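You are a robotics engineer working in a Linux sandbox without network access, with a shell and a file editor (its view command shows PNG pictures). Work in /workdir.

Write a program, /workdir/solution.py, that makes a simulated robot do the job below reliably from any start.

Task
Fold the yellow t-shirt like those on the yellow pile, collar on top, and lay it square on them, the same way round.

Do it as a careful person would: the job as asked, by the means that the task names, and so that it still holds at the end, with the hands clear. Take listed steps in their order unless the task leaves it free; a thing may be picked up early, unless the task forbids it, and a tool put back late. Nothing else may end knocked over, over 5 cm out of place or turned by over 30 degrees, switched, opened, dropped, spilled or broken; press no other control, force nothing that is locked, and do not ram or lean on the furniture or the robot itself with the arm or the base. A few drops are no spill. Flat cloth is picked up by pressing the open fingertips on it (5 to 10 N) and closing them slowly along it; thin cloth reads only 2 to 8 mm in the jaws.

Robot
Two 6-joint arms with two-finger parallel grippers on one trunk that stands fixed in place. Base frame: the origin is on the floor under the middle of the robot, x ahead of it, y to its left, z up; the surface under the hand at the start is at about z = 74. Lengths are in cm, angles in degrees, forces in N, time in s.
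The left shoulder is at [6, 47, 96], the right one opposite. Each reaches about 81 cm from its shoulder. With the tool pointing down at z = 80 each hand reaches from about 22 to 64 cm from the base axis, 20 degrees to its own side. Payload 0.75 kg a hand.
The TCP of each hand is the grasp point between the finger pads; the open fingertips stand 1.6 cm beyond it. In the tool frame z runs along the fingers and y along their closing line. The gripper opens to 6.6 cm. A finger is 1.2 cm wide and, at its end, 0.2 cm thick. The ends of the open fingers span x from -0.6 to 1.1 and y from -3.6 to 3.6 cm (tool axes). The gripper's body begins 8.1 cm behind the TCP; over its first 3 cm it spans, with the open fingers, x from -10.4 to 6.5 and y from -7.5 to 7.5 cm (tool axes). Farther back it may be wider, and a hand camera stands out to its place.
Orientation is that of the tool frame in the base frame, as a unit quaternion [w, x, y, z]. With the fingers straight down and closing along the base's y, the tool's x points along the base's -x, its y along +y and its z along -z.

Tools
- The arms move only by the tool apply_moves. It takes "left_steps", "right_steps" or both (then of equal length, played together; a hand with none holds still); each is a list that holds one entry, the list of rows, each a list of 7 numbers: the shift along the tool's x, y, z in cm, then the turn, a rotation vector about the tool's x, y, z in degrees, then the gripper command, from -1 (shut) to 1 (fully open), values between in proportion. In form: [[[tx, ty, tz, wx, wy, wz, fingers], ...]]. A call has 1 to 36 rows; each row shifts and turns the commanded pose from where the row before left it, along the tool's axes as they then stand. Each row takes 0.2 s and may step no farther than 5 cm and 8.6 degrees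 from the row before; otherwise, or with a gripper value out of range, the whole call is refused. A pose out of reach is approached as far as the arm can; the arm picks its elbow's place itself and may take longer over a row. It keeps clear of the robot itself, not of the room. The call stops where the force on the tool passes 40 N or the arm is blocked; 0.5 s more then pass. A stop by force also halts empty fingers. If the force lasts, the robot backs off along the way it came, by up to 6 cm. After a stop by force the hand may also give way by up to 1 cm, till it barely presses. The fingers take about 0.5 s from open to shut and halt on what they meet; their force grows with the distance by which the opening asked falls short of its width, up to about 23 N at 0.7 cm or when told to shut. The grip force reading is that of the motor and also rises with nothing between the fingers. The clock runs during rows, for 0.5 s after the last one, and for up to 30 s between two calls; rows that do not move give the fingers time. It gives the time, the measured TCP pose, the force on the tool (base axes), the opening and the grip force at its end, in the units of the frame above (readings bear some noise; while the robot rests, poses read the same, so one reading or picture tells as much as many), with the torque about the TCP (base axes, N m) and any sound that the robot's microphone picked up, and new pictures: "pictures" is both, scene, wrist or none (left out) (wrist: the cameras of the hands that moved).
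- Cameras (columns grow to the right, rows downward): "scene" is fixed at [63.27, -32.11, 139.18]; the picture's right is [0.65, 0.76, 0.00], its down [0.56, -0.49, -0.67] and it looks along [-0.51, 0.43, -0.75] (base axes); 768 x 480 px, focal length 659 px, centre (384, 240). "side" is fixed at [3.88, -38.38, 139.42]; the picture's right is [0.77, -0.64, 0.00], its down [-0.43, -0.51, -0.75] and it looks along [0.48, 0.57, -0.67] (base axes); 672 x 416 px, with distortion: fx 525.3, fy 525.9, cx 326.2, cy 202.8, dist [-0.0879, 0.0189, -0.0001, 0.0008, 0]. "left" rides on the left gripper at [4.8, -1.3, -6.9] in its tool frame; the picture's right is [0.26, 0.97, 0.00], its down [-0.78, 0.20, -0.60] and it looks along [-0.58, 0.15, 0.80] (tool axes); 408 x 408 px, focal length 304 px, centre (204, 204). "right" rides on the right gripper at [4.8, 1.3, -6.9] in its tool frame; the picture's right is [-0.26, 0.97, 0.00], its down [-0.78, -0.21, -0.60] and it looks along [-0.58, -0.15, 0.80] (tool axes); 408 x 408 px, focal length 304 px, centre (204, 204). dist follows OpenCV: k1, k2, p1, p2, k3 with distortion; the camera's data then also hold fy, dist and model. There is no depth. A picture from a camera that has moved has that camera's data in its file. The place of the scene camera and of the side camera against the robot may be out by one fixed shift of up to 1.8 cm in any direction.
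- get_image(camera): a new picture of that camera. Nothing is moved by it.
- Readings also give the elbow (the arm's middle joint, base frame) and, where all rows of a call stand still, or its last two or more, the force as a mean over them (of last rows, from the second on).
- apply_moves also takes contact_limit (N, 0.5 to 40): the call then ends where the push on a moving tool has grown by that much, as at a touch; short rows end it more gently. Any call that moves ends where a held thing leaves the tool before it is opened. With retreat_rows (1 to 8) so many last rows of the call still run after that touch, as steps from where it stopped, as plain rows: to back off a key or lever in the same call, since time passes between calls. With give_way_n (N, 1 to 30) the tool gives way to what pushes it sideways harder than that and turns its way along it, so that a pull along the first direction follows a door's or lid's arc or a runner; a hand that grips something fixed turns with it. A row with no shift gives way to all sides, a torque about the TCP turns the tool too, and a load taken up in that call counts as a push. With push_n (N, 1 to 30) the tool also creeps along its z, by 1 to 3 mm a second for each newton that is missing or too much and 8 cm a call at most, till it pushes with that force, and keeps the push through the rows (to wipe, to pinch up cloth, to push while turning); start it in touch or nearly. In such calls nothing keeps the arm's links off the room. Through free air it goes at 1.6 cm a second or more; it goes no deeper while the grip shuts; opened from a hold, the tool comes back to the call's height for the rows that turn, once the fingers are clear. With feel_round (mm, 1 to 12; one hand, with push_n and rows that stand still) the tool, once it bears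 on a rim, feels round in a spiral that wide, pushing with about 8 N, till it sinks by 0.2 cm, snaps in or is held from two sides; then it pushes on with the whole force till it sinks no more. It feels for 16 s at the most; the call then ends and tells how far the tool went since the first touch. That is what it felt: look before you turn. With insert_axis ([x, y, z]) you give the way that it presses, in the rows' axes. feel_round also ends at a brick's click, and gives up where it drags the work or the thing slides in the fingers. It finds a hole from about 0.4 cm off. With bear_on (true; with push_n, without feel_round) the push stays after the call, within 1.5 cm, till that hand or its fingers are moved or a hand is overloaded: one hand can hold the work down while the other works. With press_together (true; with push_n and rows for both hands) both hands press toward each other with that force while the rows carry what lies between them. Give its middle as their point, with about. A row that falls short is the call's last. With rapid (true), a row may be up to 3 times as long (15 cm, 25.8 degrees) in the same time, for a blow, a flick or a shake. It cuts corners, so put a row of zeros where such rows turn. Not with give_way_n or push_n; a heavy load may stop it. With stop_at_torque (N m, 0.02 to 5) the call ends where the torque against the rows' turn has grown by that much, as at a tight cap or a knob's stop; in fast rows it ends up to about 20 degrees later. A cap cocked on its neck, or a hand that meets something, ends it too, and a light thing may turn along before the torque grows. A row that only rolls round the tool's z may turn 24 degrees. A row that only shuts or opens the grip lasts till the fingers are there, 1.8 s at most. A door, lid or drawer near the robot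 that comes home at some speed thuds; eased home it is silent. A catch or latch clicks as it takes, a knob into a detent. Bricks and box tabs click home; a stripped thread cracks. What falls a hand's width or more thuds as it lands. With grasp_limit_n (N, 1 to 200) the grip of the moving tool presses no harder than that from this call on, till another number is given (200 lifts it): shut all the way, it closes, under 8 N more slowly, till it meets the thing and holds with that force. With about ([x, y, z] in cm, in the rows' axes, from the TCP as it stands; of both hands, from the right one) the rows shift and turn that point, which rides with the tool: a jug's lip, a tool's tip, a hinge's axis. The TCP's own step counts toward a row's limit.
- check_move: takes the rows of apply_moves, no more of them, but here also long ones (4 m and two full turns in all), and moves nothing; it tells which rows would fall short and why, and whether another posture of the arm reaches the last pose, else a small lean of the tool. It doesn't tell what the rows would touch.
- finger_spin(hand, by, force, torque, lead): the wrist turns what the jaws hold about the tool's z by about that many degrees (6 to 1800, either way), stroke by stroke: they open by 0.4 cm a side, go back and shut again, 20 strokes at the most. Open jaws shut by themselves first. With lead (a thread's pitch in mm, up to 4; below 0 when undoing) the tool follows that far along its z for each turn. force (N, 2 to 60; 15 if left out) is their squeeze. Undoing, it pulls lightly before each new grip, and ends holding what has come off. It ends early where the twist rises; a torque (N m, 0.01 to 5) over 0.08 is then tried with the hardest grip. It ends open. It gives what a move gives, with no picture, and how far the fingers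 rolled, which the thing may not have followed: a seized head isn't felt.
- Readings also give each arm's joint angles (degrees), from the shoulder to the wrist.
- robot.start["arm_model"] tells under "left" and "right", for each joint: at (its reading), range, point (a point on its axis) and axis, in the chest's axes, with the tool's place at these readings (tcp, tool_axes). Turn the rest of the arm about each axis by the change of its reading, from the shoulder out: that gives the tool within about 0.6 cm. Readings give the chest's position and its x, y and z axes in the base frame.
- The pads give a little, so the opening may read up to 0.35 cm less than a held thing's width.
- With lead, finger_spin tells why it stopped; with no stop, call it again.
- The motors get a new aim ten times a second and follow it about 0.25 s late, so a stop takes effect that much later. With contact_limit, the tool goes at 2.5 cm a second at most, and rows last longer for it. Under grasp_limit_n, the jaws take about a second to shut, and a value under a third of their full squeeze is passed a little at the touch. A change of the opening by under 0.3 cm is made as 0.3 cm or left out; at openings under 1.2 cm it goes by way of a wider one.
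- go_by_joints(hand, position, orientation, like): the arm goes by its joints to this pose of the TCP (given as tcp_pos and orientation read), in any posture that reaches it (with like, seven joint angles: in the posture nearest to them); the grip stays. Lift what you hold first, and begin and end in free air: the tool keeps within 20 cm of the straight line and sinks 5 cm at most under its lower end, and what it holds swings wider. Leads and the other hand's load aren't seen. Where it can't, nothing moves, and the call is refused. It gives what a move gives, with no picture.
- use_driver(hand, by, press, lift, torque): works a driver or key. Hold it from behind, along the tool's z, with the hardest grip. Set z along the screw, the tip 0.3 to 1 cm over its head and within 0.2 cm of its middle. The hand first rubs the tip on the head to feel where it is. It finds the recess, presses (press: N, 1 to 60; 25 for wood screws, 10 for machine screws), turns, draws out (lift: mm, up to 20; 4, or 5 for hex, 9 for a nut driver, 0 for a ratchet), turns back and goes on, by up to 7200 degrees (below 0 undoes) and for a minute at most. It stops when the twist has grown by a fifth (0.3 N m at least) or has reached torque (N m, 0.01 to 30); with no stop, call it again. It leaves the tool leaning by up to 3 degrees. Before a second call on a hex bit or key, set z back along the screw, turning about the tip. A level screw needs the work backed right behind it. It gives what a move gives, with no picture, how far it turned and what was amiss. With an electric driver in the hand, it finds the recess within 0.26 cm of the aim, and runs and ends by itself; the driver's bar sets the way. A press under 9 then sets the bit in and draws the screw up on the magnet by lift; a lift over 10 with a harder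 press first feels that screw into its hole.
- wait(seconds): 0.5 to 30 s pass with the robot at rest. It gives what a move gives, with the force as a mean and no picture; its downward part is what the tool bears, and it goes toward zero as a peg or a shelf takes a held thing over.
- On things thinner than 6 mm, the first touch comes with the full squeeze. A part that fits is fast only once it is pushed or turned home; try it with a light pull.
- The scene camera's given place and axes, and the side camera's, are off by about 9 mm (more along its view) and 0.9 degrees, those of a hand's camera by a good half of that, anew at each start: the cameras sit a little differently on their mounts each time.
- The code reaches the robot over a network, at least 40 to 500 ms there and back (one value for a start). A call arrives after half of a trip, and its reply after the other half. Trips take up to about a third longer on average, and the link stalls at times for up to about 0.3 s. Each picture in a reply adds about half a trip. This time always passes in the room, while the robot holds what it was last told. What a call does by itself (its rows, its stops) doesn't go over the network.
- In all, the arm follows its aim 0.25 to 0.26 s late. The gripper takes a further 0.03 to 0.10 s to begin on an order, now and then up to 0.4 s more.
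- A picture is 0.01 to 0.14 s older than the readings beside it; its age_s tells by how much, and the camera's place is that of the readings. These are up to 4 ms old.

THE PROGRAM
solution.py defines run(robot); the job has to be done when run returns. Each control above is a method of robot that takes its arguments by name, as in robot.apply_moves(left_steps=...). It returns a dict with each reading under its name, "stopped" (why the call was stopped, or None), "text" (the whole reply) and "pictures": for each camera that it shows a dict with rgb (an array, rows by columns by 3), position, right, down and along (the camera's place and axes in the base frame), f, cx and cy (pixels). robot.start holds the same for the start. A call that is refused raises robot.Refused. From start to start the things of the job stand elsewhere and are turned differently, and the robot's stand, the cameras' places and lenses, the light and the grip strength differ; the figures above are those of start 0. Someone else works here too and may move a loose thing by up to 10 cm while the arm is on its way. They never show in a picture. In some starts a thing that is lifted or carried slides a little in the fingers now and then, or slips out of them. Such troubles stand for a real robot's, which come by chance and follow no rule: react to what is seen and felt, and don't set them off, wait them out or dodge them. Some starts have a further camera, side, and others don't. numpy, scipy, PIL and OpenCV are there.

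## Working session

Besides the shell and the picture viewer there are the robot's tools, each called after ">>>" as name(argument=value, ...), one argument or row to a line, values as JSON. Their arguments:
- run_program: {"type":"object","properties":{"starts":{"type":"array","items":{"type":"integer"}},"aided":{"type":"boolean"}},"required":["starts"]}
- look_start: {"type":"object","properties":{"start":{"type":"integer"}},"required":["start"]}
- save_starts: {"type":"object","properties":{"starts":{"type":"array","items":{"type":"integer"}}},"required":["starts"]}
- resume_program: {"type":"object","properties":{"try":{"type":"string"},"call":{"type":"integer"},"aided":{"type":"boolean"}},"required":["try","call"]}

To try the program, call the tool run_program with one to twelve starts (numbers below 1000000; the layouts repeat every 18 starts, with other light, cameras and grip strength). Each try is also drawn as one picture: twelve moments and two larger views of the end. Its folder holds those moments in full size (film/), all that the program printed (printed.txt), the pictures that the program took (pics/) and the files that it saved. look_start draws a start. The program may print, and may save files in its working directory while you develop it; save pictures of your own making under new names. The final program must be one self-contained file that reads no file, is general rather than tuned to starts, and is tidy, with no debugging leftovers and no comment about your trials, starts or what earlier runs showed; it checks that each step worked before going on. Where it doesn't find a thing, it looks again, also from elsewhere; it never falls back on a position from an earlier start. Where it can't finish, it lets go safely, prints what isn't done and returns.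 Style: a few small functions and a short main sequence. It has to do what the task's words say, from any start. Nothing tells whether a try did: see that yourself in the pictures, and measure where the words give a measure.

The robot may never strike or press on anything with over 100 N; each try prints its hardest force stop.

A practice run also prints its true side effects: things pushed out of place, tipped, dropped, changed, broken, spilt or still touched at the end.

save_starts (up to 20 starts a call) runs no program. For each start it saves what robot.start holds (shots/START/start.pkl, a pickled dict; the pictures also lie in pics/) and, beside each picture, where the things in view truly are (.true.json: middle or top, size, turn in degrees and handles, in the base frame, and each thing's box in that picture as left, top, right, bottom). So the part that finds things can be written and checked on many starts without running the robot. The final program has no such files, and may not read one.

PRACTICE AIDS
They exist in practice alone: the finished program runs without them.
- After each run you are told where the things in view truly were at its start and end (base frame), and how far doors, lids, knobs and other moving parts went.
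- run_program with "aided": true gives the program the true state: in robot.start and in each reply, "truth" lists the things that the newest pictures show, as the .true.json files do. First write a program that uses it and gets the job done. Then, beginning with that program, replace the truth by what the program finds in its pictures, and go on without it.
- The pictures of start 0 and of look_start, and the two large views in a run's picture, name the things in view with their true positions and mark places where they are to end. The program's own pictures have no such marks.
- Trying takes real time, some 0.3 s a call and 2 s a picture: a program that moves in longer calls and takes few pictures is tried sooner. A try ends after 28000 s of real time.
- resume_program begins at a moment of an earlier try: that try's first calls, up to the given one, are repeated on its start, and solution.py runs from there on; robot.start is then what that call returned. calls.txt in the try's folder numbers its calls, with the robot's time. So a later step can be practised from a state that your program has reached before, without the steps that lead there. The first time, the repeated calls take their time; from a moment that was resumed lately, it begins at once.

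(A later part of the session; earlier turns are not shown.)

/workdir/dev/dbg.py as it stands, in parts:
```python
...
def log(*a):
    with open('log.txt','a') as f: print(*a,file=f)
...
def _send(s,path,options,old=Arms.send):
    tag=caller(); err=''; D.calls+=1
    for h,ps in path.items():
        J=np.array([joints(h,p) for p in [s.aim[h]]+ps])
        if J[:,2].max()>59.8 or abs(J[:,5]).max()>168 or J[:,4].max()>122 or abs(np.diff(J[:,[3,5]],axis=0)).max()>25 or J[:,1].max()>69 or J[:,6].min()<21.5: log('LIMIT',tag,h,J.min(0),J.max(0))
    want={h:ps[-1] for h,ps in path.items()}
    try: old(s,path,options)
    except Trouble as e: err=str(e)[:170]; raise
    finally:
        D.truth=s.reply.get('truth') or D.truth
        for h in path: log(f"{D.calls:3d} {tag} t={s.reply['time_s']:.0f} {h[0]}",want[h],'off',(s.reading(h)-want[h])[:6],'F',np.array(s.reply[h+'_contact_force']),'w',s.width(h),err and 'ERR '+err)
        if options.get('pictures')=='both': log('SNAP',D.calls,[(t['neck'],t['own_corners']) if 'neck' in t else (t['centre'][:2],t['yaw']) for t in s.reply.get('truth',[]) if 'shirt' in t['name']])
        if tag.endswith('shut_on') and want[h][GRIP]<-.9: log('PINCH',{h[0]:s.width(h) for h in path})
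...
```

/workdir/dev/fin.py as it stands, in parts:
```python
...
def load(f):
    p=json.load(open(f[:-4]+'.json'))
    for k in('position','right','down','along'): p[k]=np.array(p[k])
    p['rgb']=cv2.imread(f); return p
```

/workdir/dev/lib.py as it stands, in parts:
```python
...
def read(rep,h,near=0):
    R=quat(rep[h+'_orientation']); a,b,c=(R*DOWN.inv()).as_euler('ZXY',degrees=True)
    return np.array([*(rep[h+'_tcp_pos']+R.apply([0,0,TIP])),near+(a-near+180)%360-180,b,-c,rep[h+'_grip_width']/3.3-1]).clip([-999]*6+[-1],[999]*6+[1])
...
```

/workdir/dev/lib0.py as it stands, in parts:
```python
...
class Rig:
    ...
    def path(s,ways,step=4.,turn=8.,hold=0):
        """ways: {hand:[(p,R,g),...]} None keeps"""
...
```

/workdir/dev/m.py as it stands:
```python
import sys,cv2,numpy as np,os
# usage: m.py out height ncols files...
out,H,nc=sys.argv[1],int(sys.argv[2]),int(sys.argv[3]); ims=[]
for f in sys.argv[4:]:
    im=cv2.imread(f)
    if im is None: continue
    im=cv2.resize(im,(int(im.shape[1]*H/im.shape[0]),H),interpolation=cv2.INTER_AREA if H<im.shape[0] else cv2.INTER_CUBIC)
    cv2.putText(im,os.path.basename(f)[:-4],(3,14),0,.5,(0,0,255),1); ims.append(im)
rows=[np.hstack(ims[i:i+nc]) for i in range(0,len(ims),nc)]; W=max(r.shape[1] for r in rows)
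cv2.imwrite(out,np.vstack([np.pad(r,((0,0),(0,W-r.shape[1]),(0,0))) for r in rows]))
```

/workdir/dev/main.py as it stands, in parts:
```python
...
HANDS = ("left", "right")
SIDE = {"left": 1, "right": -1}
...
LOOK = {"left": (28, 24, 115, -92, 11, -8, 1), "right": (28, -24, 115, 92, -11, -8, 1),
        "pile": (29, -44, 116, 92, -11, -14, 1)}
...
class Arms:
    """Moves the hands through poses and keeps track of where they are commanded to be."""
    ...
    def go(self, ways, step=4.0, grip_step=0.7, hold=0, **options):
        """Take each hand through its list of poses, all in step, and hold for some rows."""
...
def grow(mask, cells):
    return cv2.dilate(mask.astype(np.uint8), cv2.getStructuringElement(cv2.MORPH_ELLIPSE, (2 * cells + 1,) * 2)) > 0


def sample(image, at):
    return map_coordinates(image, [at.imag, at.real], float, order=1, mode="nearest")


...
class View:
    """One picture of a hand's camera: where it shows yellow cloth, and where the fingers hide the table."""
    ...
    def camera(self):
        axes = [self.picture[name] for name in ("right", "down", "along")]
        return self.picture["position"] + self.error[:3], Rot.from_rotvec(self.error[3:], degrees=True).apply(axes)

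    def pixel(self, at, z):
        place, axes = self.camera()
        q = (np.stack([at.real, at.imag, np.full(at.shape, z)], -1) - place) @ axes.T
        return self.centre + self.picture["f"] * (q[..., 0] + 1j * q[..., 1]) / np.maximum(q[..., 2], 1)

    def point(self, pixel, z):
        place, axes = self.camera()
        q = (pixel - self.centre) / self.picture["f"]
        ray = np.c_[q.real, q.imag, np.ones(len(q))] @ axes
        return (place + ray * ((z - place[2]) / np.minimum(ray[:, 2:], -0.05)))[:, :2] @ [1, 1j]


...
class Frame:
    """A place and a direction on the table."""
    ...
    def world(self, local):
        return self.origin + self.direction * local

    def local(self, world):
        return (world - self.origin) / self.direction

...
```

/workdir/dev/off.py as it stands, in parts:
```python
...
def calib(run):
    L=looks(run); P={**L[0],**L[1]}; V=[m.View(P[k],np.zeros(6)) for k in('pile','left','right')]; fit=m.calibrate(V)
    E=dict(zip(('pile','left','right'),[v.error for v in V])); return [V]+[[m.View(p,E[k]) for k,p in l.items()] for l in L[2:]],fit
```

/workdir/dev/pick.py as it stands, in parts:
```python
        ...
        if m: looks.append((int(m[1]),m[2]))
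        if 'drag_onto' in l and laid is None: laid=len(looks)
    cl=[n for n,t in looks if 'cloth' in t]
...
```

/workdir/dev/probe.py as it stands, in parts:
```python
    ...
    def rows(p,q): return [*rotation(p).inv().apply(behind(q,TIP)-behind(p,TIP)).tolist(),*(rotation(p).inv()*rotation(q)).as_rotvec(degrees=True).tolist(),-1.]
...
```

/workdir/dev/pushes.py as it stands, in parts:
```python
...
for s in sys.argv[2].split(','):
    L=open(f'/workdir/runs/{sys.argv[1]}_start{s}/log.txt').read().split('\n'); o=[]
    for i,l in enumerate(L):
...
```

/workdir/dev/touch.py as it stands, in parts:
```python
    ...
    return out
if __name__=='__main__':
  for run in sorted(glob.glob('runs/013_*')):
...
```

View /tmp/a.png

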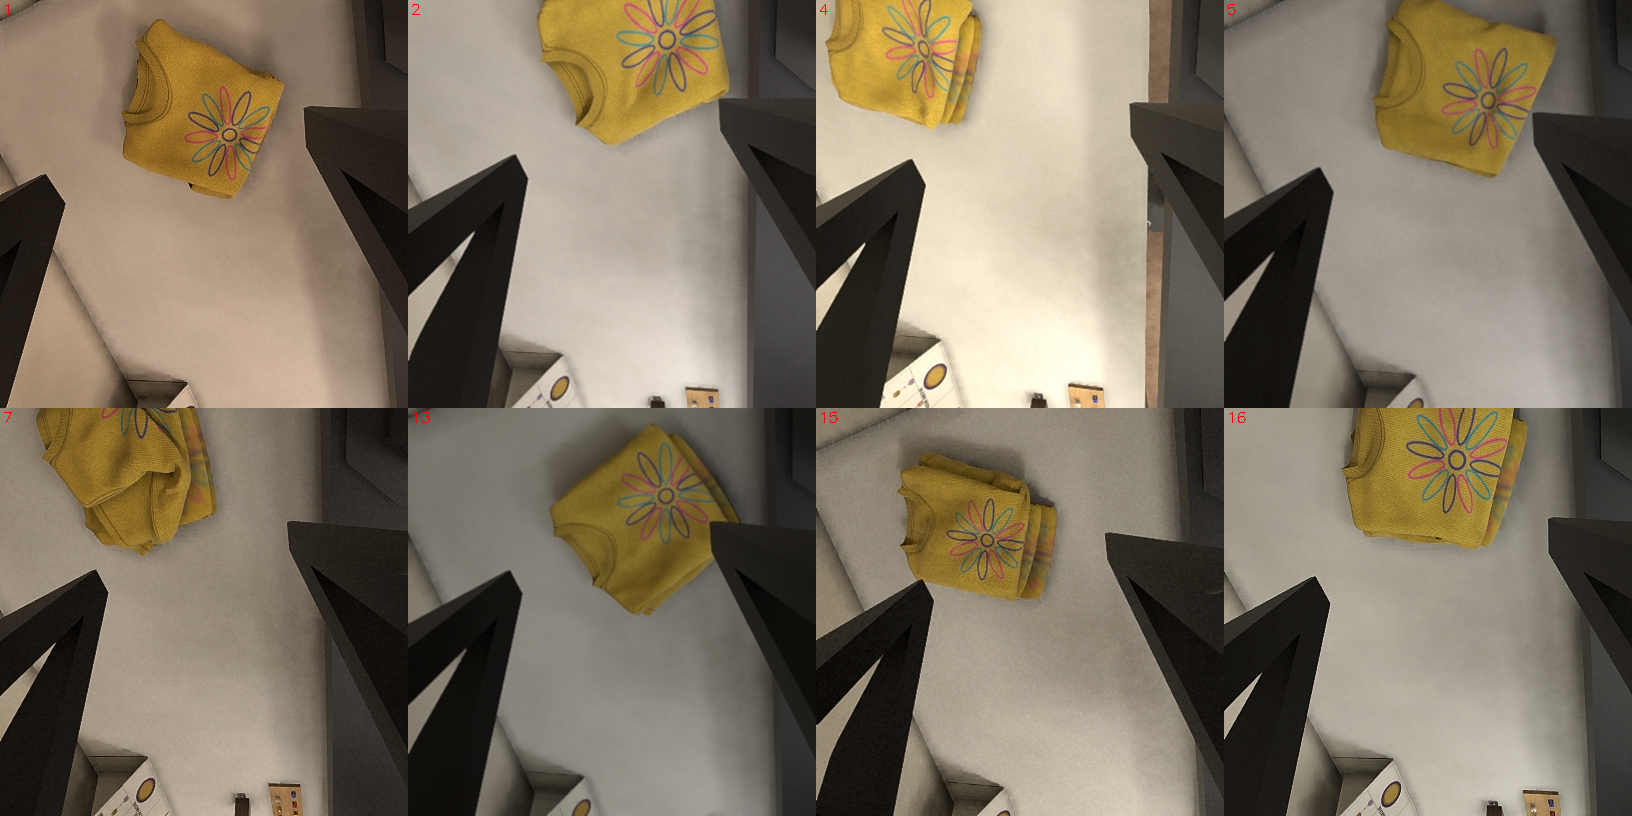

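```bash
cd /workdir && cat > dev/score.py <<'E'
# score.py run starts : packet in the frame of the top pile shirt, when laid and at the end
import sys,re,numpy as np
for s in sys.argv[2].split(','):
    L=open(f'/workdir/runs/{sys.argv[1]}_start{s}/log.txt').read().split('\n'); T=B=None; rows=[]; after=False; pin=[]; dock=None
    for l in L:
        if l.startswith('PINCH'): pin.append('/'.join(re.findall(r'[\d.]+',l)))
        if 'drag_onto' in l and not after: after=True; dock=T
        if l.startswith('LOOK'):
            t=eval(l[l.index('['):]); n=None
            for e in t:
                if e[0]=='neck': n=e
                elif e[0][2]>76: T=(complex(*e[0][:2]),e[1]+90)
                else: B=(complex(*e[0][:2]),e[1]+90)
            if after and n:
                f=lambda p:(complex(*p[:2])-T[0])/np.exp(1j*np.radians(T[1]))
                rows.append(f'neck {f(n[1]):.1f} z{n[1][2]} hem {f(n[3][0]):.1f} {f(n[3][1]):.1f} slv {f(n[3][2]):.0f} {f(n[3][3]):.0f} top {n[7]} open {n[8]} T {T[0]:.1f},{T[1]:.0f}'.replace('j',''))
    print(s,' '.join(pin[2:]),'dock',dock and f'{dock[0]:.1f},{dock[1]:.0f}')
    for r in rows[:1]+rows[1:][-1:]: print('   ',r)
E
python3 dev/score.py 019 1,2,4,5,7,13,15,16; grep -m1 -h "LOOK 1[0-9]" runs/019_start13/log.txt | cut -c1-330; for s in 9 12; do grep ERR runs/019_start$s/log.txt | cut -c1-300| sed 's/  */ /g'; done; grep -h -A3 'shove/slide/_hover\|slide/_hover' runs/019_start12/log.txt | tail -5 | sed 's/  */ /g'| cut -c1-150;  grep -h 'shove/slide t' runs/019_start{12,2}/log.txt | sed 's/  */ /g'| cut -c1-150
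cat > /tmp/c.py <<'E'
import sys; sys.path.insert(0,'/workdir/dev'); from off import *
for s in (1,2,4,7,11,13,16):
    V,fit=calib(f'019_start{s}'); print(s,'%.1f'%fit,*[v.error for v in V[0]])
E
python3 /tmp/c.py
```

```text
1 0.54/0.62 0.56/0.56 dock 30.7-19.0j,18
    neck 9.4-1.5 z79.0 hem 7.9+5.2 4.2-5.1 slv 3+4 6-2 top 82.1 open 0.29 T 31.1-1.2,2
    neck 9.2-2.2 z78.9 hem 8.3+4.6 4.1-5.5 slv 3+3 6-3 top 82.1 open 0.29 T 40.8-41.5,-36
2 0.31 0.42/0.69 0.3/0.22 dock 33.0-34.0j,0
    neck 11.1+1.9 z78.3 hem 7.1+9.3 6.0-9.2 slv 4+3 5-0 top 82.1 open 0.33 T 34.3-1.2,-5
    neck 11.0+2.2 z78.3 hem 7.1+9.2 6.4-9.4 slv 4+3 4-0 top 82.0 open 0.33 T 32.8-46.4,4
4 0.31 0.43/0.46 0.5/0.41 dock 38.2-17.1j,47
    neck 10.7-1.0 z78.5 hem 10.0+6.6 6.2-5.7 slv 4+1 6+2 top 82.2 open 0.31 T 30.3-0.3,-3
    neck 20.2-6.2 z78.4 hem 22.4+1.5 14.6-9.0 slv 15-2 17-1 top 81.7 open 0.31 T 46.4-48.9,-12
5 0.69/0.65 0.29/0.32 dock 36.6-16.6j,30
    neck 10.9-0.6 z78.3 hem 8.6+8.6 8.6-6.2 slv 4+2 7-1 top 82.0 open 0.32 T 32.4+0.2,-2
    neck 10.6-2.9 z78.3 hem 8.9+6.4 8.0-8.4 slv 4+0 6-3 top 82.0 open 0.32 T 37.1-42.3,-31
7 3.31 1.15 0.0 0.25 0.71/0.55 0.57/0.32 dock 35.2-15.7j,19
    neck 10.4+0.5 z78.3 hem 7.6+10.5 7.1-2.4 slv 5+2 3+4 top 81.7 open 0.31 T 33.1-0.4,-9
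    neck 10.6-10.3 z78.1 hem 3.5+12.4 7.5-10.6 slv 6-9 3-5 top 82.4 open 0.33 T 44.7-45.9,3
13 0.3/0.67 0.26/0.22 dock 31.5-25.5j,9
    neck 11.7-3.3 z78.9 hem 9.9+6.8 6.0-7.1 slv 6+1 7-1 top 81.8 open 0.32 T 30.6+0.0,0
    neck 11.5-4.0 z78.9 hem 9.8+6.2 5.8-7.7 slv 6+1 7-2 top 81.8 open 0.32 T 34.1-38.8,28
15 0.73/0.37 0.28/0.21 dock 31.3+2.5j,-1
    neck 12.3+0.0 z78.0 hem 5.7+2.3 10.0-9.5 slv 6+4 5-1 top 81.7 open 0.32 T 31.1+2.5,-1
    neck 25.0-4.4 z77.5 hem 18.7-1.1 21.2-13.4 slv 19+1 18-4 top 81.7 open 0.31 T 39.0-36.8,-18
16 1.95/2.0 0.3/0.62 0.72/0.72 0.17/0.15 dock 33.1-2.4j,-1
    neck 12.1-1.3 z77.6 hem 9.4+9.8 6.5-3.1 slv 6+3 6+0 top 81.9 open 0.31 T 30.9-2.6,-4
    neck 12.3-2.7 z76.9 hem 9.8+8.8 6.7-4.2 slv 6+2 6-1 top 81.9 open 0.31 T 35.8-45.6,-27
LOOK 10 call 62 move_pile/_pile/pile [('neck', [75.8, -1.6, 74.2], 'own', [[50.7, 5.3, 74.3], [49.7, -6.1, 74.1], [67.9, 3.7, 74.5], [68.1, -3.2, 74.1]], 'cor', [[74.9, -9.5, 74.8], [75.0, 9.3, 75.3], [43.4, 10.2, 75.4], [42.6, -9.4, 74.7]], 'top', 76.6, 0.46), ([31.5, -25.5, 77.1], -81.0), ([31.6, -25.7, 75.0], -82.0)]
 83 take/pinch/shut_on t=227 l [ 59.4 12.2 75.6 -97.1 3.3 26.3 -0.2] off [-0.2 -0.5 -1.6 0.1 -0.7 -0.2] F [-5.2 3. 7.1] w 2.61 ERR left hand out of reach, approached as far as the arm can: row 6 (row 6: joint 2 at its end (1 is at the shoulder); short by 0.0 cm and 0.0 degrees)
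 83 take/pinch/shut_on t=227 r [52.8 -0.8 75.6 42.4 -1.7 23.8 -0.2] off [ 0.2 1.2 -0.9 0.5 0.2 0.2] F [-6. -6. 6.1] w 2.67 ERR left hand out of reach, approached as far as the arm can: row 6 (row 6: joint 2 at its end (1 is at the shoulder); short by 0.0 cm and 0.0 degrees)
 47 take/pinch/shut_on t=128 l [ 45.8 5.9 75.2 -94.7 0.9 25.8 -1. ] off [ 0.2 -0.1 0. 0. 0.2 0.5] F [-1. 0.4 5. ] w 1.33 ERR stopped in row 7 (right hand): the held thing left the tool; the commanded pose is now the measured one
 47 take/pinch/shut_on t=128 r [45.6 -5. 75.3 88. 1. 26. -1. ] off [ 0.1 0.3 0.1 -0.3 -0.1 0.6] F [ 1.1 -0.2 2.9] w 1.16 ERR stopped in row 7 (right hand): the held thing left the tool; the commanded pose is now the measured one
 48 take/pinch/shut_on t=129 l [ 46. 5.8 75.2 -94.7 1.1 26.3 -1. ] off [ 0.2 -0.3 0. 0. 0.3 0.1] F [ 3.4 -2.5 3.1] w 0.92 ERR stopped in row 2 (right hand): the held thing left the tool; the commanded pose is now the measured one
 48 take/pinch/shut_on t=129 r [45.7 -4.8 75.4 87.7 0.9 26.6 -1. ] off [ 0.2 0.3 0. -0.2 -0.3 0.2] F [-0.4 0.4 3. ] w 0.82 ERR stopped in row 2 (right hand): the held thing left the tool; the commanded pose is now the measured one
 85 drag_onto t=226 l [ 48.9 6.2 87.4 -70. 15. 22. -1. ] off [ 5.2 1.1 -8.4 -0.6 -0.5 -2.4] F [ 0.7 -1.1 -0.3] w 0.54 ERR stopped in row 6 (right hand): the held thing left the tool; the commanded pose is now the measured one
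 85 drag_onto t=226 r [ 48.9 -6.4 87.4 70. -15. 23. -1. ] off [ 6.1 -2.5 -8.5 -3.2 1.6 -1.9] F [-2.8 -2.4 -0.8] w 0.0 ERR stopped in row 6 (right hand): the held thing left the tool; the commanded pose is now the measured one
 37 slide/_hover/hover t=106 l [ 50.9 6.1 75.1 -70.9 -0.5 26.3 1. ] off [-0.1 -0. 0.2 -0.9 0.2 0.1] F [-5.4 4. 13.6] w 6.6 
 37 slide/_hover/hover t=106 r [51.1 -5. 75.1 71.2 1.9 26. 1. ] off [-0.1 -0.2 0.2 0.5 -0.2 -0.1] F [-2.7 -2.2 8.8] w 6.6 
 38 shove/slide t=107 l [ 50.9 6.1 73.8 -70.9 -0.5 26.3 1. ] off [ 0.3 -0.4 1.5 -0.6 0.8 1.2] F [-5.4 4.5 20.1] w 6.6 
 38 shove/slide t=107 r [51.1 -5. 73.8 71.2 1.9 26. 1. ] off [ 0.4 0.2 1.4 0.4 -0.9 1.1] F [-4.3 -4.7 17.8] w 6.6 
 39 shove/slide t=110 l [ 60.5 5.5 73.8 -72.2 5.9 54. 1. ] off [-0.2 -1.3 1.8 0.7 -2.1 1.9] F [-2.3 1.5 16. ] w 6.6 
 38 shove/slide t=107 l [ 50.9 6.1 73.8 -70.9 -0.5 26.3 1. ] off [ 0.3 -0.4 1.5 -0.6 0.8 1.2] F [-5.4 4.5 20.1] w 6.6 
 38 shove/slide t=107 r [51.1 -5. 73.8 71.2 1.9 26. 1. ] off [ 0.4 0.2 1.4 0.4 -0.9 1.1] F [-4.3 -4.7 17.8] w 6.6 
 39 shove/slide t=110 l [ 60.5 5.5 73.8 -72.2 5.9 54. 1. ] off [-0.2 -1.3 1.8 0.7 -2.1 1.9] F [-2.3 1.5 16. ] w 6.6 
 39 shove/slide t=110 r [60.5 -5.5 73.8 69.9 -1.9 50. 1. ] off [-0.5 1.7 1.8 0.2 0.8 1.5] F [-6.7 -2.4 18. ] w 6.6 
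 41 shove/slide t=110 l [ 49.3 6.7 73.8 -66.2 -0.9 24.3 1. ] off [ 0.1 -0.3 1. 0.3 -0.1 0.9] F [-4.9 4.5 19.1] w 6.6 
 41 shove/slide t=110 r [49.9 -6.5 73.8 69.6 -3.4 21. 1. ] off [-0.2 0.2 0.6 -0.2 0.1 0.7] F [-5.4 -4.5 18.3] w 6.6 
 42 shove/slide t=112 l [ 60.5 6.6 73.8 -68.9 -0.4 46.4 1. ] off [-0.6 -1.9 1.4 -0.1 -0.8 1.4] F [-3.4 -0.8 14.3] w 6.6 
 42 shove/slide t=112 r [60.5 -6.6 73.8 66.9 -3.1 40.6 1. ] off [-1. 1.8 0.6 0.4 1.4 0.5] F [-2.1 1. 12.5] w 6.6 
1 0.5 [ 0.  -0.1 -0.8  0.2  0.3 -3.1] [-0.1 -0.1  1.5  0.5 -1.6  1.1] [ 0.1  0.3 -0.7 -0.2  0.4 -3.1]
2 0.5 [-0.   0.2  0.2  3.3  1.7  3.1] [ 0.1 -0.3 -0.4  2.4 -0.7 -1.1] [-0.1  0.1  0.6  2.   3.4  3.1]
4 0.4 [-0.1  0.2  0.4 -0.3  0.   2.3] [-0.  -0.5  0.1 -1.  -2.8 -4.3] [0.1 0.3 0.2 0.2 0.1 2.4]
7 0.4 [-0.1  0.4  0.1  5.1  3.9  2.8] [ 0.1 -0.3  0.1 -0.1  0.1 -1.7] [ 0.  -0.1  0.4  2.3  6.2  2.7]
11 0.4 [-0.1  0.2  0.2  1.9  1.   2.5] [ 0.1 -0.3  0.4 -1.3  0.  -2.1] [-0.   0.1 -0.1  0.7  1.8  2.4]
13 0.5 [ 0.   0.1  0.4  0.5 -1.5  0.7] [ 0.1 -0.3 -0.5  0.5 -1.1  3.3] [-0.2  0.2  0.4  0.8 -1.3  0.6]
16 0.4 [ 0.1  0.2 -0.5  2.8  1.2 -0.7] [-0.1 -0.6  1.7  3.8 -1.7 -2.2] [-0.   0.4 -0.5  1.7  2.6 -0.8]
```

```bash
cd /workdir && cat > dev/kin.py <<'E'
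import sys; sys.path.insert(0,'/workdir/dev'); from off import *
from scipy.optimize import least_squares
from scipy.spatial.transform import Rotation as Rot
import pickle
np.set_printoptions(precision=1,suppress=True,linewidth=200)
def tone(v):
    r,g,b=v.rgb.transpose(2,0,1); t=(np.minimum(r,g)-b)/(np.minimum(r,g)+6)*np.clip((g/(r+1)-.35)/.25,0,1)*np.clip((1.4-g/(r+1))/.3,0,1)
    lo=np.median(t[~v.yellow&~v.hidden]) if (~v.yellow&~v.hidden).any() else .1; hi=np.median(t[v.yellow]); return np.clip((t-lo)/(hi-lo),0,1)
K=.1; U=np.arange(-8,52,K)[None,:]+1j*np.arange(-32,32,K)[:,None]
def frame(s):
    t=[t for t in json.load(open(f'/workdir/shots/{s}/pics/000_scene.true.json'))['things'] if 'neck' in t][0]
    c=np.array([complex(*p[:2]) for p in t['own_corners']+[t['neck']]]); mo=np.array([43.5-16.65j,43.5+16.65j,8.8+25.2j,8.8-25.2j,0])
    d=((c-c.mean())*(mo-mo.mean()).conj()).sum(); d/=abs(d); return m.Frame(c.mean()-d*mo.mean(),d)
Z=74.45
def ortho(v,F):
    p=v.pixel(F.world(U),Z); return m.sample(tone(v),p),m.sample(v.hidden,p)==0
def fit(v,F,T,x0=None,prior=.02):
    t=tone(v); yy,xx=np.mgrid[4:404:3,4:404:3]; ok=~m.grow(v.hidden,4)[yy,xx]; px=(xx+1j*yy)[ok]; x=np.zeros(6) if x0 is None else x0.copy()
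    for sg in (1.5,.7,.3,.15):
        v.error=x; L=F.local(v.point(px,Z)); k=(L.real>-3)&(L.real<48)&(abs(L.imag)<27.5); d=v.camera()[0][2]-Z
        Tb=cv2.GaussianBlur(T,(0,0),sg/K); w=(~v.hidden).astype('f'); s2=sg*304/(d*1.3); tb=m.sample(cv2.GaussianBlur(t*w,(0,0),s2)/(cv2.GaussianBlur(w,(0,0),s2)+1e-6),px[k])
        def f(x):
            v.error=x; return np.r_[m.sample(Tb,(F.local(v.point(px[k],Z))-U[0,0])/K)-tb,prior*x/[1,1,1,3,3,3]]
        r=least_squares(f,x,loss='soft_l1',f_scale=.1,diff_step=None,max_nfev=15); x=r.x
    v.error=x; return x,np.std(r.fun)
if __name__=='__main__':
    S=(1,2,4,5,7,8,9,11,12,13,15,16); V={}
    for s in S:
        V[s]=calib(f'019_start{s}')[0][0]+[m.View(pic(f'/workdir/shots/{s}/pics/000_{h}.png'),np.zeros(6)) for h in m.HANDS]
    E0={s:[v.error.copy() for v in V[s]] for s in S}
    for it in range(2):
        A=np.zeros(U.shape);W=A+1e-6
        for s in S:
            for v in V[s][1:3]: t,w=ortho(v,frame(s)); A+=t*w; W+=w
        T=(A/W).astype('f')
        if it==1:
            T0=T; a=cv2.GaussianBlur(T,(0,0),1)
        for s in S:
            for i,v in enumerate(V[s]):
                if it==1 or i in(1,2): v.res=fit(v,frame(s),T,v.error if i<3 else V[s][i-2].error)[1]
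    cv2.imwrite('/tmp/a.png',(T*255).astype(np.uint8)); pickle.dump((T,{s:[(v.picture|{'rgb':0},v.error,v.res) for v in V[s]] for s in S},E0),open('/tmp/kin.pkl','wb'))
    for s in S: print(s,*[f'{n}{v.error}{v.res:.2f}'.replace('  ',' ').replace('[ ','[') for n,v in zip(('P','L','R','l0','r0'),V[s])])
E
time python3 dev/kin.py
```

```text
1 P[-0.1 0.6 -2.2 0.6 0.1 -3.1]0.03 L[-0.1 -0.8 0.5 0.4 -1.6 1.1]0.02 R[-0.1 0.5 -2.1 0.2 0.2 -3. ]0.02 l0[0.3 -0.1 0.2 1.3 -1.  0.5]0.07 r0[1.4 1.4 -1.1 -2.3 0.9 -3.2]0.05
2 P[0.6 0.6 0.5 2.9 1.9 2.8]0.03 L[0.7 -0. -0.7 2. -0.9 -1.4]0.02 R[0.5 0.2 0.5 2. 3.4 2.8]0.02 l0[0.4 0.7 -0.9 2.2 0.2 -1.9]0.09 r0[0.6 -1.  1.1 3.4 2.8 0.9]0.08
4 P[0.4 0.2 -0.1 -0.1 0.1 2.9]0.02 L[-0.2 -0.6 -0.4 -1.3 -2.8 -3.8]0.02 R[0.3 0.1 -0.2 0.5 0.1 2.9]0.02 l0[-0.8 -0.6 -0.6 -1.1 -3. -3. ]0.04 r0[0.2 -0.6 -0.2 1. -0.9 3. ]0.09
5 P[-0.2 0.3 -0.1 0.6 -2.2 -1.8]0.03 L[0.2 0.2 0.6 0.9 1.1 -4.4]0.02 R[-0.5 0.4 -0.4 1.4 -2. -1.8]0.02 l0[-0.2 0.2 0.5 0.6 0.2 -4.6]0.08 r0[-0.1 0.2 -0.4 0.5 -1.7 -2.1]0.09
7 P[-0.1 -0.3 0.1 5.3 3.9 3. ]0.03 L[-0.2 -0.3 0.1 -0.4 -0. -1.7]0.02 R[-0.1 -0.8 0.5 2.6 6.2 2.9]0.03 l0[-1.8 0.4 3.7 -1.6 1.5 -1.1]0.03 r0[0.4 -0.7 1.6 2.8 5.9 1.5]0.04
8 P[0.1 0.5 0.2 -0.5 -1.1 2.2]0.03 L[-0.7 0.4 -0.6 -2.1 1.3 -1.8]0.03 R[-0.1 0.6 0.1 0.4 -1.1 2.3]0.02 l0[-0.7 -0.6 -0.2 -2.7 1.1 -0.9]0.05 r0[-0.1 0.2 -0.1 0.7 -1.4 2. ]0.05
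9 P[0.1 0. -0.3 1.5 1.  1.9]0.03 L[-1. -0.3 -0.7 -4.6 2.4 1.3]0.03 R[0.1 -0.4 -0.3 0.6 1.9 1.9]0.02 l0[-0.2 -0.7 0.2 -5.3 1.  3.6]0.08 r0[0.3 -0.4 0.3 1.4 2.6 0.9]0.09
11 P[0.3 -0.2 -0.  2.3 0.9 3.4]0.03 L[-0.3 0.2 0.7 -1.5 0.2 -1.4]0.03 R[0.1 -0.5 -0.1 1.4 1.7 3.2]0.03 l0[-1.1 -0.1 0.6 -2.1 -0.3 -0.9]0.07 r0[-0.2 -0.5 0.5 2.2 0.5 1.5]0.08
12 P[0. -0.3 0.9 -3.1 -0.3 -0.8]0.03 L[0.9 0.1 0.6 4.1 -0.3 1.4]0.02 R[-0.2 -0.4 0.5 -2.9 -1.9 -0.6]0.02 l0[0.3 0.9 0.  3.6 0.2 -0.3]0.09 r0[-0.4 -0.1 0.1 -2.4 -1.1 0.4]0.10
13 P[-0.1 0.  0.5 0.4 -1.4 0.4]0.05 L[0. -0.5 -0.8 0.3 -1.3 3.1]0.02 R[-0.4 -0.2 0.2 0.9 -1.4 0.4]0.02 l0[0.1 -0.1 -1.1 0.9 -1.3 3.1]0.06 r0[-0.2 0.2 0.4 -0.3 -0.8 0. ]0.09
15 P[-0.5 -0.1 1.3 -1.1 -1.9 0.3]0.03 L[0.1 0.3 0.7 0.1 -0.4 -0.5]0.02 R[-0.8 -0.2 0.8 -0. -2.4 0.4]0.02 l0[-0.4 0.5 0.5 -0. -0.5 -0.7]0.09 r0[-1.  0.7 0.6 -0.2 -2.3 0.3]0.06
16 P[0.3 0.3 -1.2 3.1 0.9 -0.3]0.03 L[-0. -0.7 1.2 3.6 -1.6 -1.9]0.02 R[0.1 0.2 -1.1 2.1 2.4 -0.4]0.03 l0[0.1 -0.1 0.3 3.2 -2.1 -3.8]0.07 r0[0.4 -0.6 -0.5 2.6 2.1 -1.5]0.09
real	1m9.657s
user	2m9.956s
sys	0m0.898s
```

```bash
cd /workdir && cp dev/main.py dev/main_019.py && cat dev/main.py > solution.py && cat >> solution.py <<'E'

import json
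def run(robot):
    arms=Arms(robot); out=[]
    def note(h,tag): out.append(dict(hand=h,tag=tag,q=list(map(float,arms.reply[h+'_joint angles'])),pos=list(map(float,arms.reply[h+'_tcp_pos'])),quat=list(map(float,arms.reply[h+'_orientation'])),cam=list(map(float,arms.reply['pictures'][h]['position']))))
    for h in HANDS: note(h,'start')
    arms.go({h:[np.array(LOOK[h],float)] for h in HANDS},hold=3,pictures='wrist')
    for h in HANDS: note(h,'look')
    for h in HANDS:
        s=SIDE[h]
        for tag,(x,y,z,yaw,tilt,lean) in dict(nearfold=(36,18,88,-90,0,-10),farfold=(54,18,88,-90,0,28),drag=(56,7,86,-70,0,25),tuck=(43,7,86,-90,0,15),release=(26,7,88,-70,-12,10),mid=(36,10,100,-50,0,0)).items():
            arms.go({h:[np.array([x,y*s,z,yaw*s,tilt*s,lean,1.])]},hold=3,pictures='wrist'); note(h,tag)
        arms.go({h:[np.array(LOOK[h],float)]})
    json.dump(dict(out=out,model=robot.start['arm_model']),open('kin.json','w'),default=lambda a:np.asarray(a).tolist())
E
python3 - <<'E'
import pickle; d=pickle.load(open('/workdir/shots/7/start.pkl','rb')); print(list(d)); print(d['arm_model']['right'])
E
```

```text
['stopped', 'text', 'time_s', 'left_tcp_pos', 'left_orientation', 'left_contact_force', 'left_moment', 'left_grip_width', 'left_finger_force', 'left_joint angles', 'left_elbow', 'right_tcp_pos', 'right_orientation', 'right_contact_force', 'right_moment', 'right_grip_width', 'right_finger_force', 'right_joint angles', 'right_elbow', 'chest position', 'chest axes', 'pictures', 'arm_model']
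{'at': [60.66, 16.19, 0.0, 69.59, -0.15, 95.16, 60.39], 'range': [[-175.0, 175.0], [-104.0, 70.0], [0.0, 0.0], [2.0, 178.0], [-175.0, 175.0], [-105.0, 126.0], [-175.0, 175.0]], 'point': [[6.0, -47.0, -4.81], [6.0, -47.0, 0.0], [6.0, -47.0, 0.0], [12.9, -34.72, 27.15], [22.68, -17.34, 28.62], [27.56, -8.64, 29.36], [27.5, -8.81, 18.88]], 'axis': [[0.0, 0.0, 1.0], [-0.8717, 0.4901, 0.0], [0.0, 0.0, 0.0], [-0.8717, 0.4901, 0.0], [0.4887, 0.8693, 0.0736], [-0.8716, 0.4902, -0.0026], [-0.0058, -0.0156, -0.9999]], 'slides': [False, False, False, False, False, False, False], 'tcp': [27.46, -8.95, 9.38], 'tool_axes': [[-1.0, -0.0035, 0.005], [-0.0036, 0.9999, -0.0156], [-0.005, -0.0156, -0.9999]]}
```

>>> run_program(
  starts=[2,7,9,12,16],
)

```text
start 2: the program ran to its end; ended at 35 s after 15 calls; force stops 0; side effects: none; picture: runs/020_start2/film.png
truly, at the start (base frame, cm): yellow t-shirt middle [41.7, 2.0, 74.2], its own corners (two of the hem, then the upper outer ends) [[65.7, -13.4, 74.2], [63.9, 19.8, 74.2], [28.9, 26.6, 74.3], [31.5, -23.8, 74.3]], the middle of its top edge [21.4, 0.9, 74.2], 100% lying open; letter cube middle [26.1, 37.8, 75.6], turned -86.0 degrees; round bead middle [30.5, 40.2, 75.7], turned -74.0 degrees; beadable pen middle [40.8, 45.0, 83.0], turned -90.0 degrees; folded yellow t-shirt middle [34.1, -44.0, 77.1], turned -75.0 degrees; letter cube middle [26.1, 42.6, 75.6], turned -90.0 degrees; end ball middle [30.5, 45.0, 75.7], turned -90.0 degrees; folded yellow t-shirt middle [34.3, -44.3, 75.0], turned -77.0 degrees; pin board middle [28.3, 45.0, 74.7], turned -90.0 degrees; letter cube middle [26.1, 47.4, 75.6], turned -94.0 degrees; round bead middle [30.5, 49.8, 75.7], turned -82.0 degrees
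truly, at the end (base frame, cm): yellow t-shirt middle [41.7, 2.0, 74.2], its own corners (two of the hem, then the upper outer ends) [[65.7, -13.4, 74.2], [63.9, 19.8, 74.2], [28.9, 26.6, 74.3], [31.5, -23.8, 74.3]], the middle of its top edge [21.4, 0.9, 74.2], 100% lying open; letter cube middle [26.1, 37.8, 75.6], turned -86.0 degrees; round bead middle [30.5, 40.2, 75.7], turned -74.0 degrees; beadable pen middle [40.8, 45.0, 83.0], turned -90.0 degrees; folded yellow t-shirt middle [34.1, -44.0, 77.1], turned -75.0 degrees; letter cube middle [26.1, 42.6, 75.6], turned -90.0 degrees

start 7: the program ran to its end; ended at 36 s after 15 calls; force stops 0; side effects: none; picture: runs/020_start7/film.png
truly, at the start (base frame, cm): yellow t-shirt middle [41.7, 2.0, 74.2], its own corners (two of the hem, then the upper outer ends) [[65.7, -13.5, 74.2], [63.9, 19.8, 74.2], [28.9, 26.6, 74.3], [31.5, -23.8, 74.3]], the middle of its top edge [21.4, 0.9, 74.2], 100% lying open; beadable pen middle [40.8, 45.0, 83.0], turned -90.0 degrees; end ball middle [30.5, 45.0, 75.7], turned -90.0 degrees; pin board middle [28.3, 45.0, 74.7], turned -90.0 degrees; round bead middle [30.5, 49.8, 75.7], turned -82.0 degrees; leaflet middle [74.2, 41.5, 87.3], turned -90.0 degrees; letter cube middle [26.1, 52.2, 75.6], turned -98.0 degrees
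truly, at the end (base frame, cm): yellow t-shirt middle [41.7, 2.0, 74.2], its own corners (two of the hem, then the upper outer ends) [[65.7, -13.5, 74.2], [63.9, 19.8, 74.2], [28.9, 26.6, 74.3], [31.5, -23.8, 74.3]], the middle of its top edge [21.4, 0.9, 74.2], 100% lying open; letter cube middle [26.1, 37.8, 75.6], turned -86.0 degrees; round bead middle [30.5, 40.2, 75.7], turned -74.0 degrees; beadable pen middle [40.8, 45.0, 83.0], turned -90.0 degrees

start 9: the program ran to its end; ended at 39 s after 15 calls; force stops 0; side effects: none; picture: runs/020_start9/film.png
truly, at the start (base frame, cm): yellow t-shirt middle [41.7, 2.0, 74.2], its own corners (two of the hem, then the upper outer ends) [[65.7, -13.5, 74.2], [63.9, 19.8, 74.2], [28.9, 26.6, 74.3], [31.5, -23.8, 74.3]], the middle of its top edge [21.4, 0.9, 74.2], 100% lying open; letter cube middle [26.1, 37.8, 75.6], turned -86.0 degrees; round bead middle [30.5, 40.2, 75.7], turned -74.0 degrees; beadable pen middle [40.8, 45.0, 83.0], turned -90.0 degrees; letter cube middle [26.1, 42.6, 75.6], turned -90.0 degrees; end ball middle [30.5, 45.0, 75.7], turned -90.0 degrees; folded yellow t-shirt middle [44.9, -42.2, 77.1], turned -114.0 degrees; pin board middle [28.3, 45.0, 74.7], turned -90.0 degrees; folded yellow t-shirt middle [44.3, -42.4, 75.0], turned -117.0 degrees; letter cube middle [26.1, 47.4, 75.6], turned -94.0 degrees; round bead middle [30.5, 49.8, 75.7], turned -82.0 degrees; letter cube middle [26.1, 52.2, 75.6], turned -98.0 degrees
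truly, at the end (base frame, cm): yellow t-shirt middle [41.7, 2.0, 74.2], its own corners (two of the hem, then the upper outer ends) [[65.7, -13.5, 74.2], [63.9, 19.8, 74.2], [28.9, 26.6, 74.3], [31.5, -23.8, 74.3]], the middle of its top edge [21.4, 0.9, 74.2], 100% lying open; letter cube middle [26.1, 37.8, 75.6], turned -86.0 degrees; round bead middle [30.5, 40.2, 75.7], turned -74.0 degrees; beadable pen middle [40.8, 45.0, 83.0], turned -90.0 degrees

start 12: the program ran to its end; ended at 36 s after 15 calls; force stops 0; side effects: none; picture: runs/020_start12/film.png
truly, at the start (base frame, cm): yellow t-shirt middle [41.7, 2.0, 74.2], its own corners (two of the hem, then the upper outer ends) [[65.7, -13.5, 74.2], [63.9, 19.8, 74.2], [28.9, 26.6, 74.3], [31.5, -23.8, 74.3]], the middle of its top edge [21.4, 0.9, 74.2], 100% lying open; letter cube middle [26.1, 37.8, 75.6], turned -86.0 degrees; round bead middle [30.5, 40.2, 75.7], turned -74.0 degrees; beadable pen middle [40.8, 45.0, 83.0], turned -90.0 degrees; letter cube middle [26.1, 42.6, 75.6], turned -90.0 degrees; folded yellow t-shirt middle [41.6, -41.2, 77.1], turned -82.0 degrees; pin board middle [28.3, 45.0, 74.7], turned -90.0 degrees; folded yellow t-shirt middle [41.8, -41.4, 75.0], turned -84.0 degrees; round bead middle [30.5, 49.8, 75.7], turned -82.0 degrees
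truly, at the end (base frame, cm): yellow t-shirt middle [41.7, 2.0, 74.2], its own corners (two of the hem, then the upper outer ends) [[65.7, -13.5, 74.2], [63.9, 19.8, 74.2], [28.9, 26.6, 74.3], [31.5, -23.8, 74.3]], the middle of its top edge [21.4, 0.9, 74.2], 100% lying open; letter cube middle [26.1, 37.8, 75.6], turned -86.0 degrees; round bead middle [30.5, 40.2, 75.7], turned -74.0 degrees; beadable pen middle [40.8, 45.0, 83.0], turned -90.0 degrees; letter cube middle [26.1, 42.6, 75.6], turned -90.0 degrees

start 16: the program ran to its end; ended at 39 s after 15 calls; force stops 0; side effects: none; picture: runs/020_start16/film.png
truly, at the start (base frame, cm): yellow t-shirt middle [41.7, -3.0, 74.2], its own corners (two of the hem, then the upper outer ends) [[65.7, -18.5, 74.2], [63.9, 14.8, 74.2], [28.9, 21.6, 74.3], [31.5, -28.8, 74.3]], the middle of its top edge [21.4, -4.1, 74.2], 100% lying open; letter cube middle [26.1, 32.8, 75.6], turned -86.0 degrees; round bead middle [30.5, 35.2, 75.7], turned -74.0 degrees; beadable pen middle [40.8, 40.0, 83.0], turned -90.0 degrees; letter cube middle [26.1, 37.6, 75.6], turned -90.0 degrees; end ball middle [30.5, 40.0, 75.7], turned -90.0 degrees; pin board middle [28.3, 40.0, 74.7], turned -90.0 degrees; letter cube middle [26.1, 42.4, 75.6], turned -94.0 degrees; round bead middle [30.5, 44.8, 75.7], turned -82.0 degrees; letter cube middle [26.1, 47.2, 75.6], turned -98.0 degrees; folded yellow t-shirt middle [39.0, -47.8, 77.1], turned -103.0 degrees
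truly, at the end (base frame, cm): yellow t-shirt middle [41.7, -3.0, 74.2], its own corners (two of the hem, then the upper outer ends) [[65.7, -18.5, 74.2], [63.9, 14.8, 74.2], [28.9, 21.6, 74.3], [31.5, -28.8, 74.3]], the middle of its top edge [21.4, -4.1, 74.2], 100% lying open; letter cube middle [26.1, 32.8, 75.6], turned -86.0 degrees; beadable pen middle [40.8, 40.0, 83.0], turned -90.0 degrees; round bead middle [30.5, 35.2, 75.7], turned -74.0 degrees; letter cube middle [26.1, 37.6, 75.6], turned -90.0 degrees; end ball middle [30.5, 40.0, 75.7], turned -90.0 degrees
```

```bash
cd /workdir; ls runs/020_start7 runs/020_start7/pics | head -50 | tr '\n' ' '; ls /tmp/kin.pkl; python3 dev/m.py /tmp/a.png 260 7 $(ls runs/020_start7/pics/*left.png | tail -7) $(ls runs/020_start7/pics/*right.png | tail -7)
```

```text
runs/020_start7: calls.txt film film.png kin.json pics printed.txt solution.py  runs/020_start7/pics: 000_left.json 000_left.png 000_right.json 000_right.png 000_scene.json 000_scene.png 000_side.json 000_side.png 001_left.json 001_left.png 001_right.json 001_right.png 002_left.json 002_left.png 004_left.json 004_left.png 005_left.json 005_left.png 006_left.json 006_left.png 008_left.json 008_left.png 009_left.json 009_left.png 012_right.json 012_right.png 013_right.json 013_right.png 015_right.json 015_right.png 016_right.json 016_right.png 017_right.json 017_right.png 019_right.json 019_right.png /tmp/kin.pkl
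```

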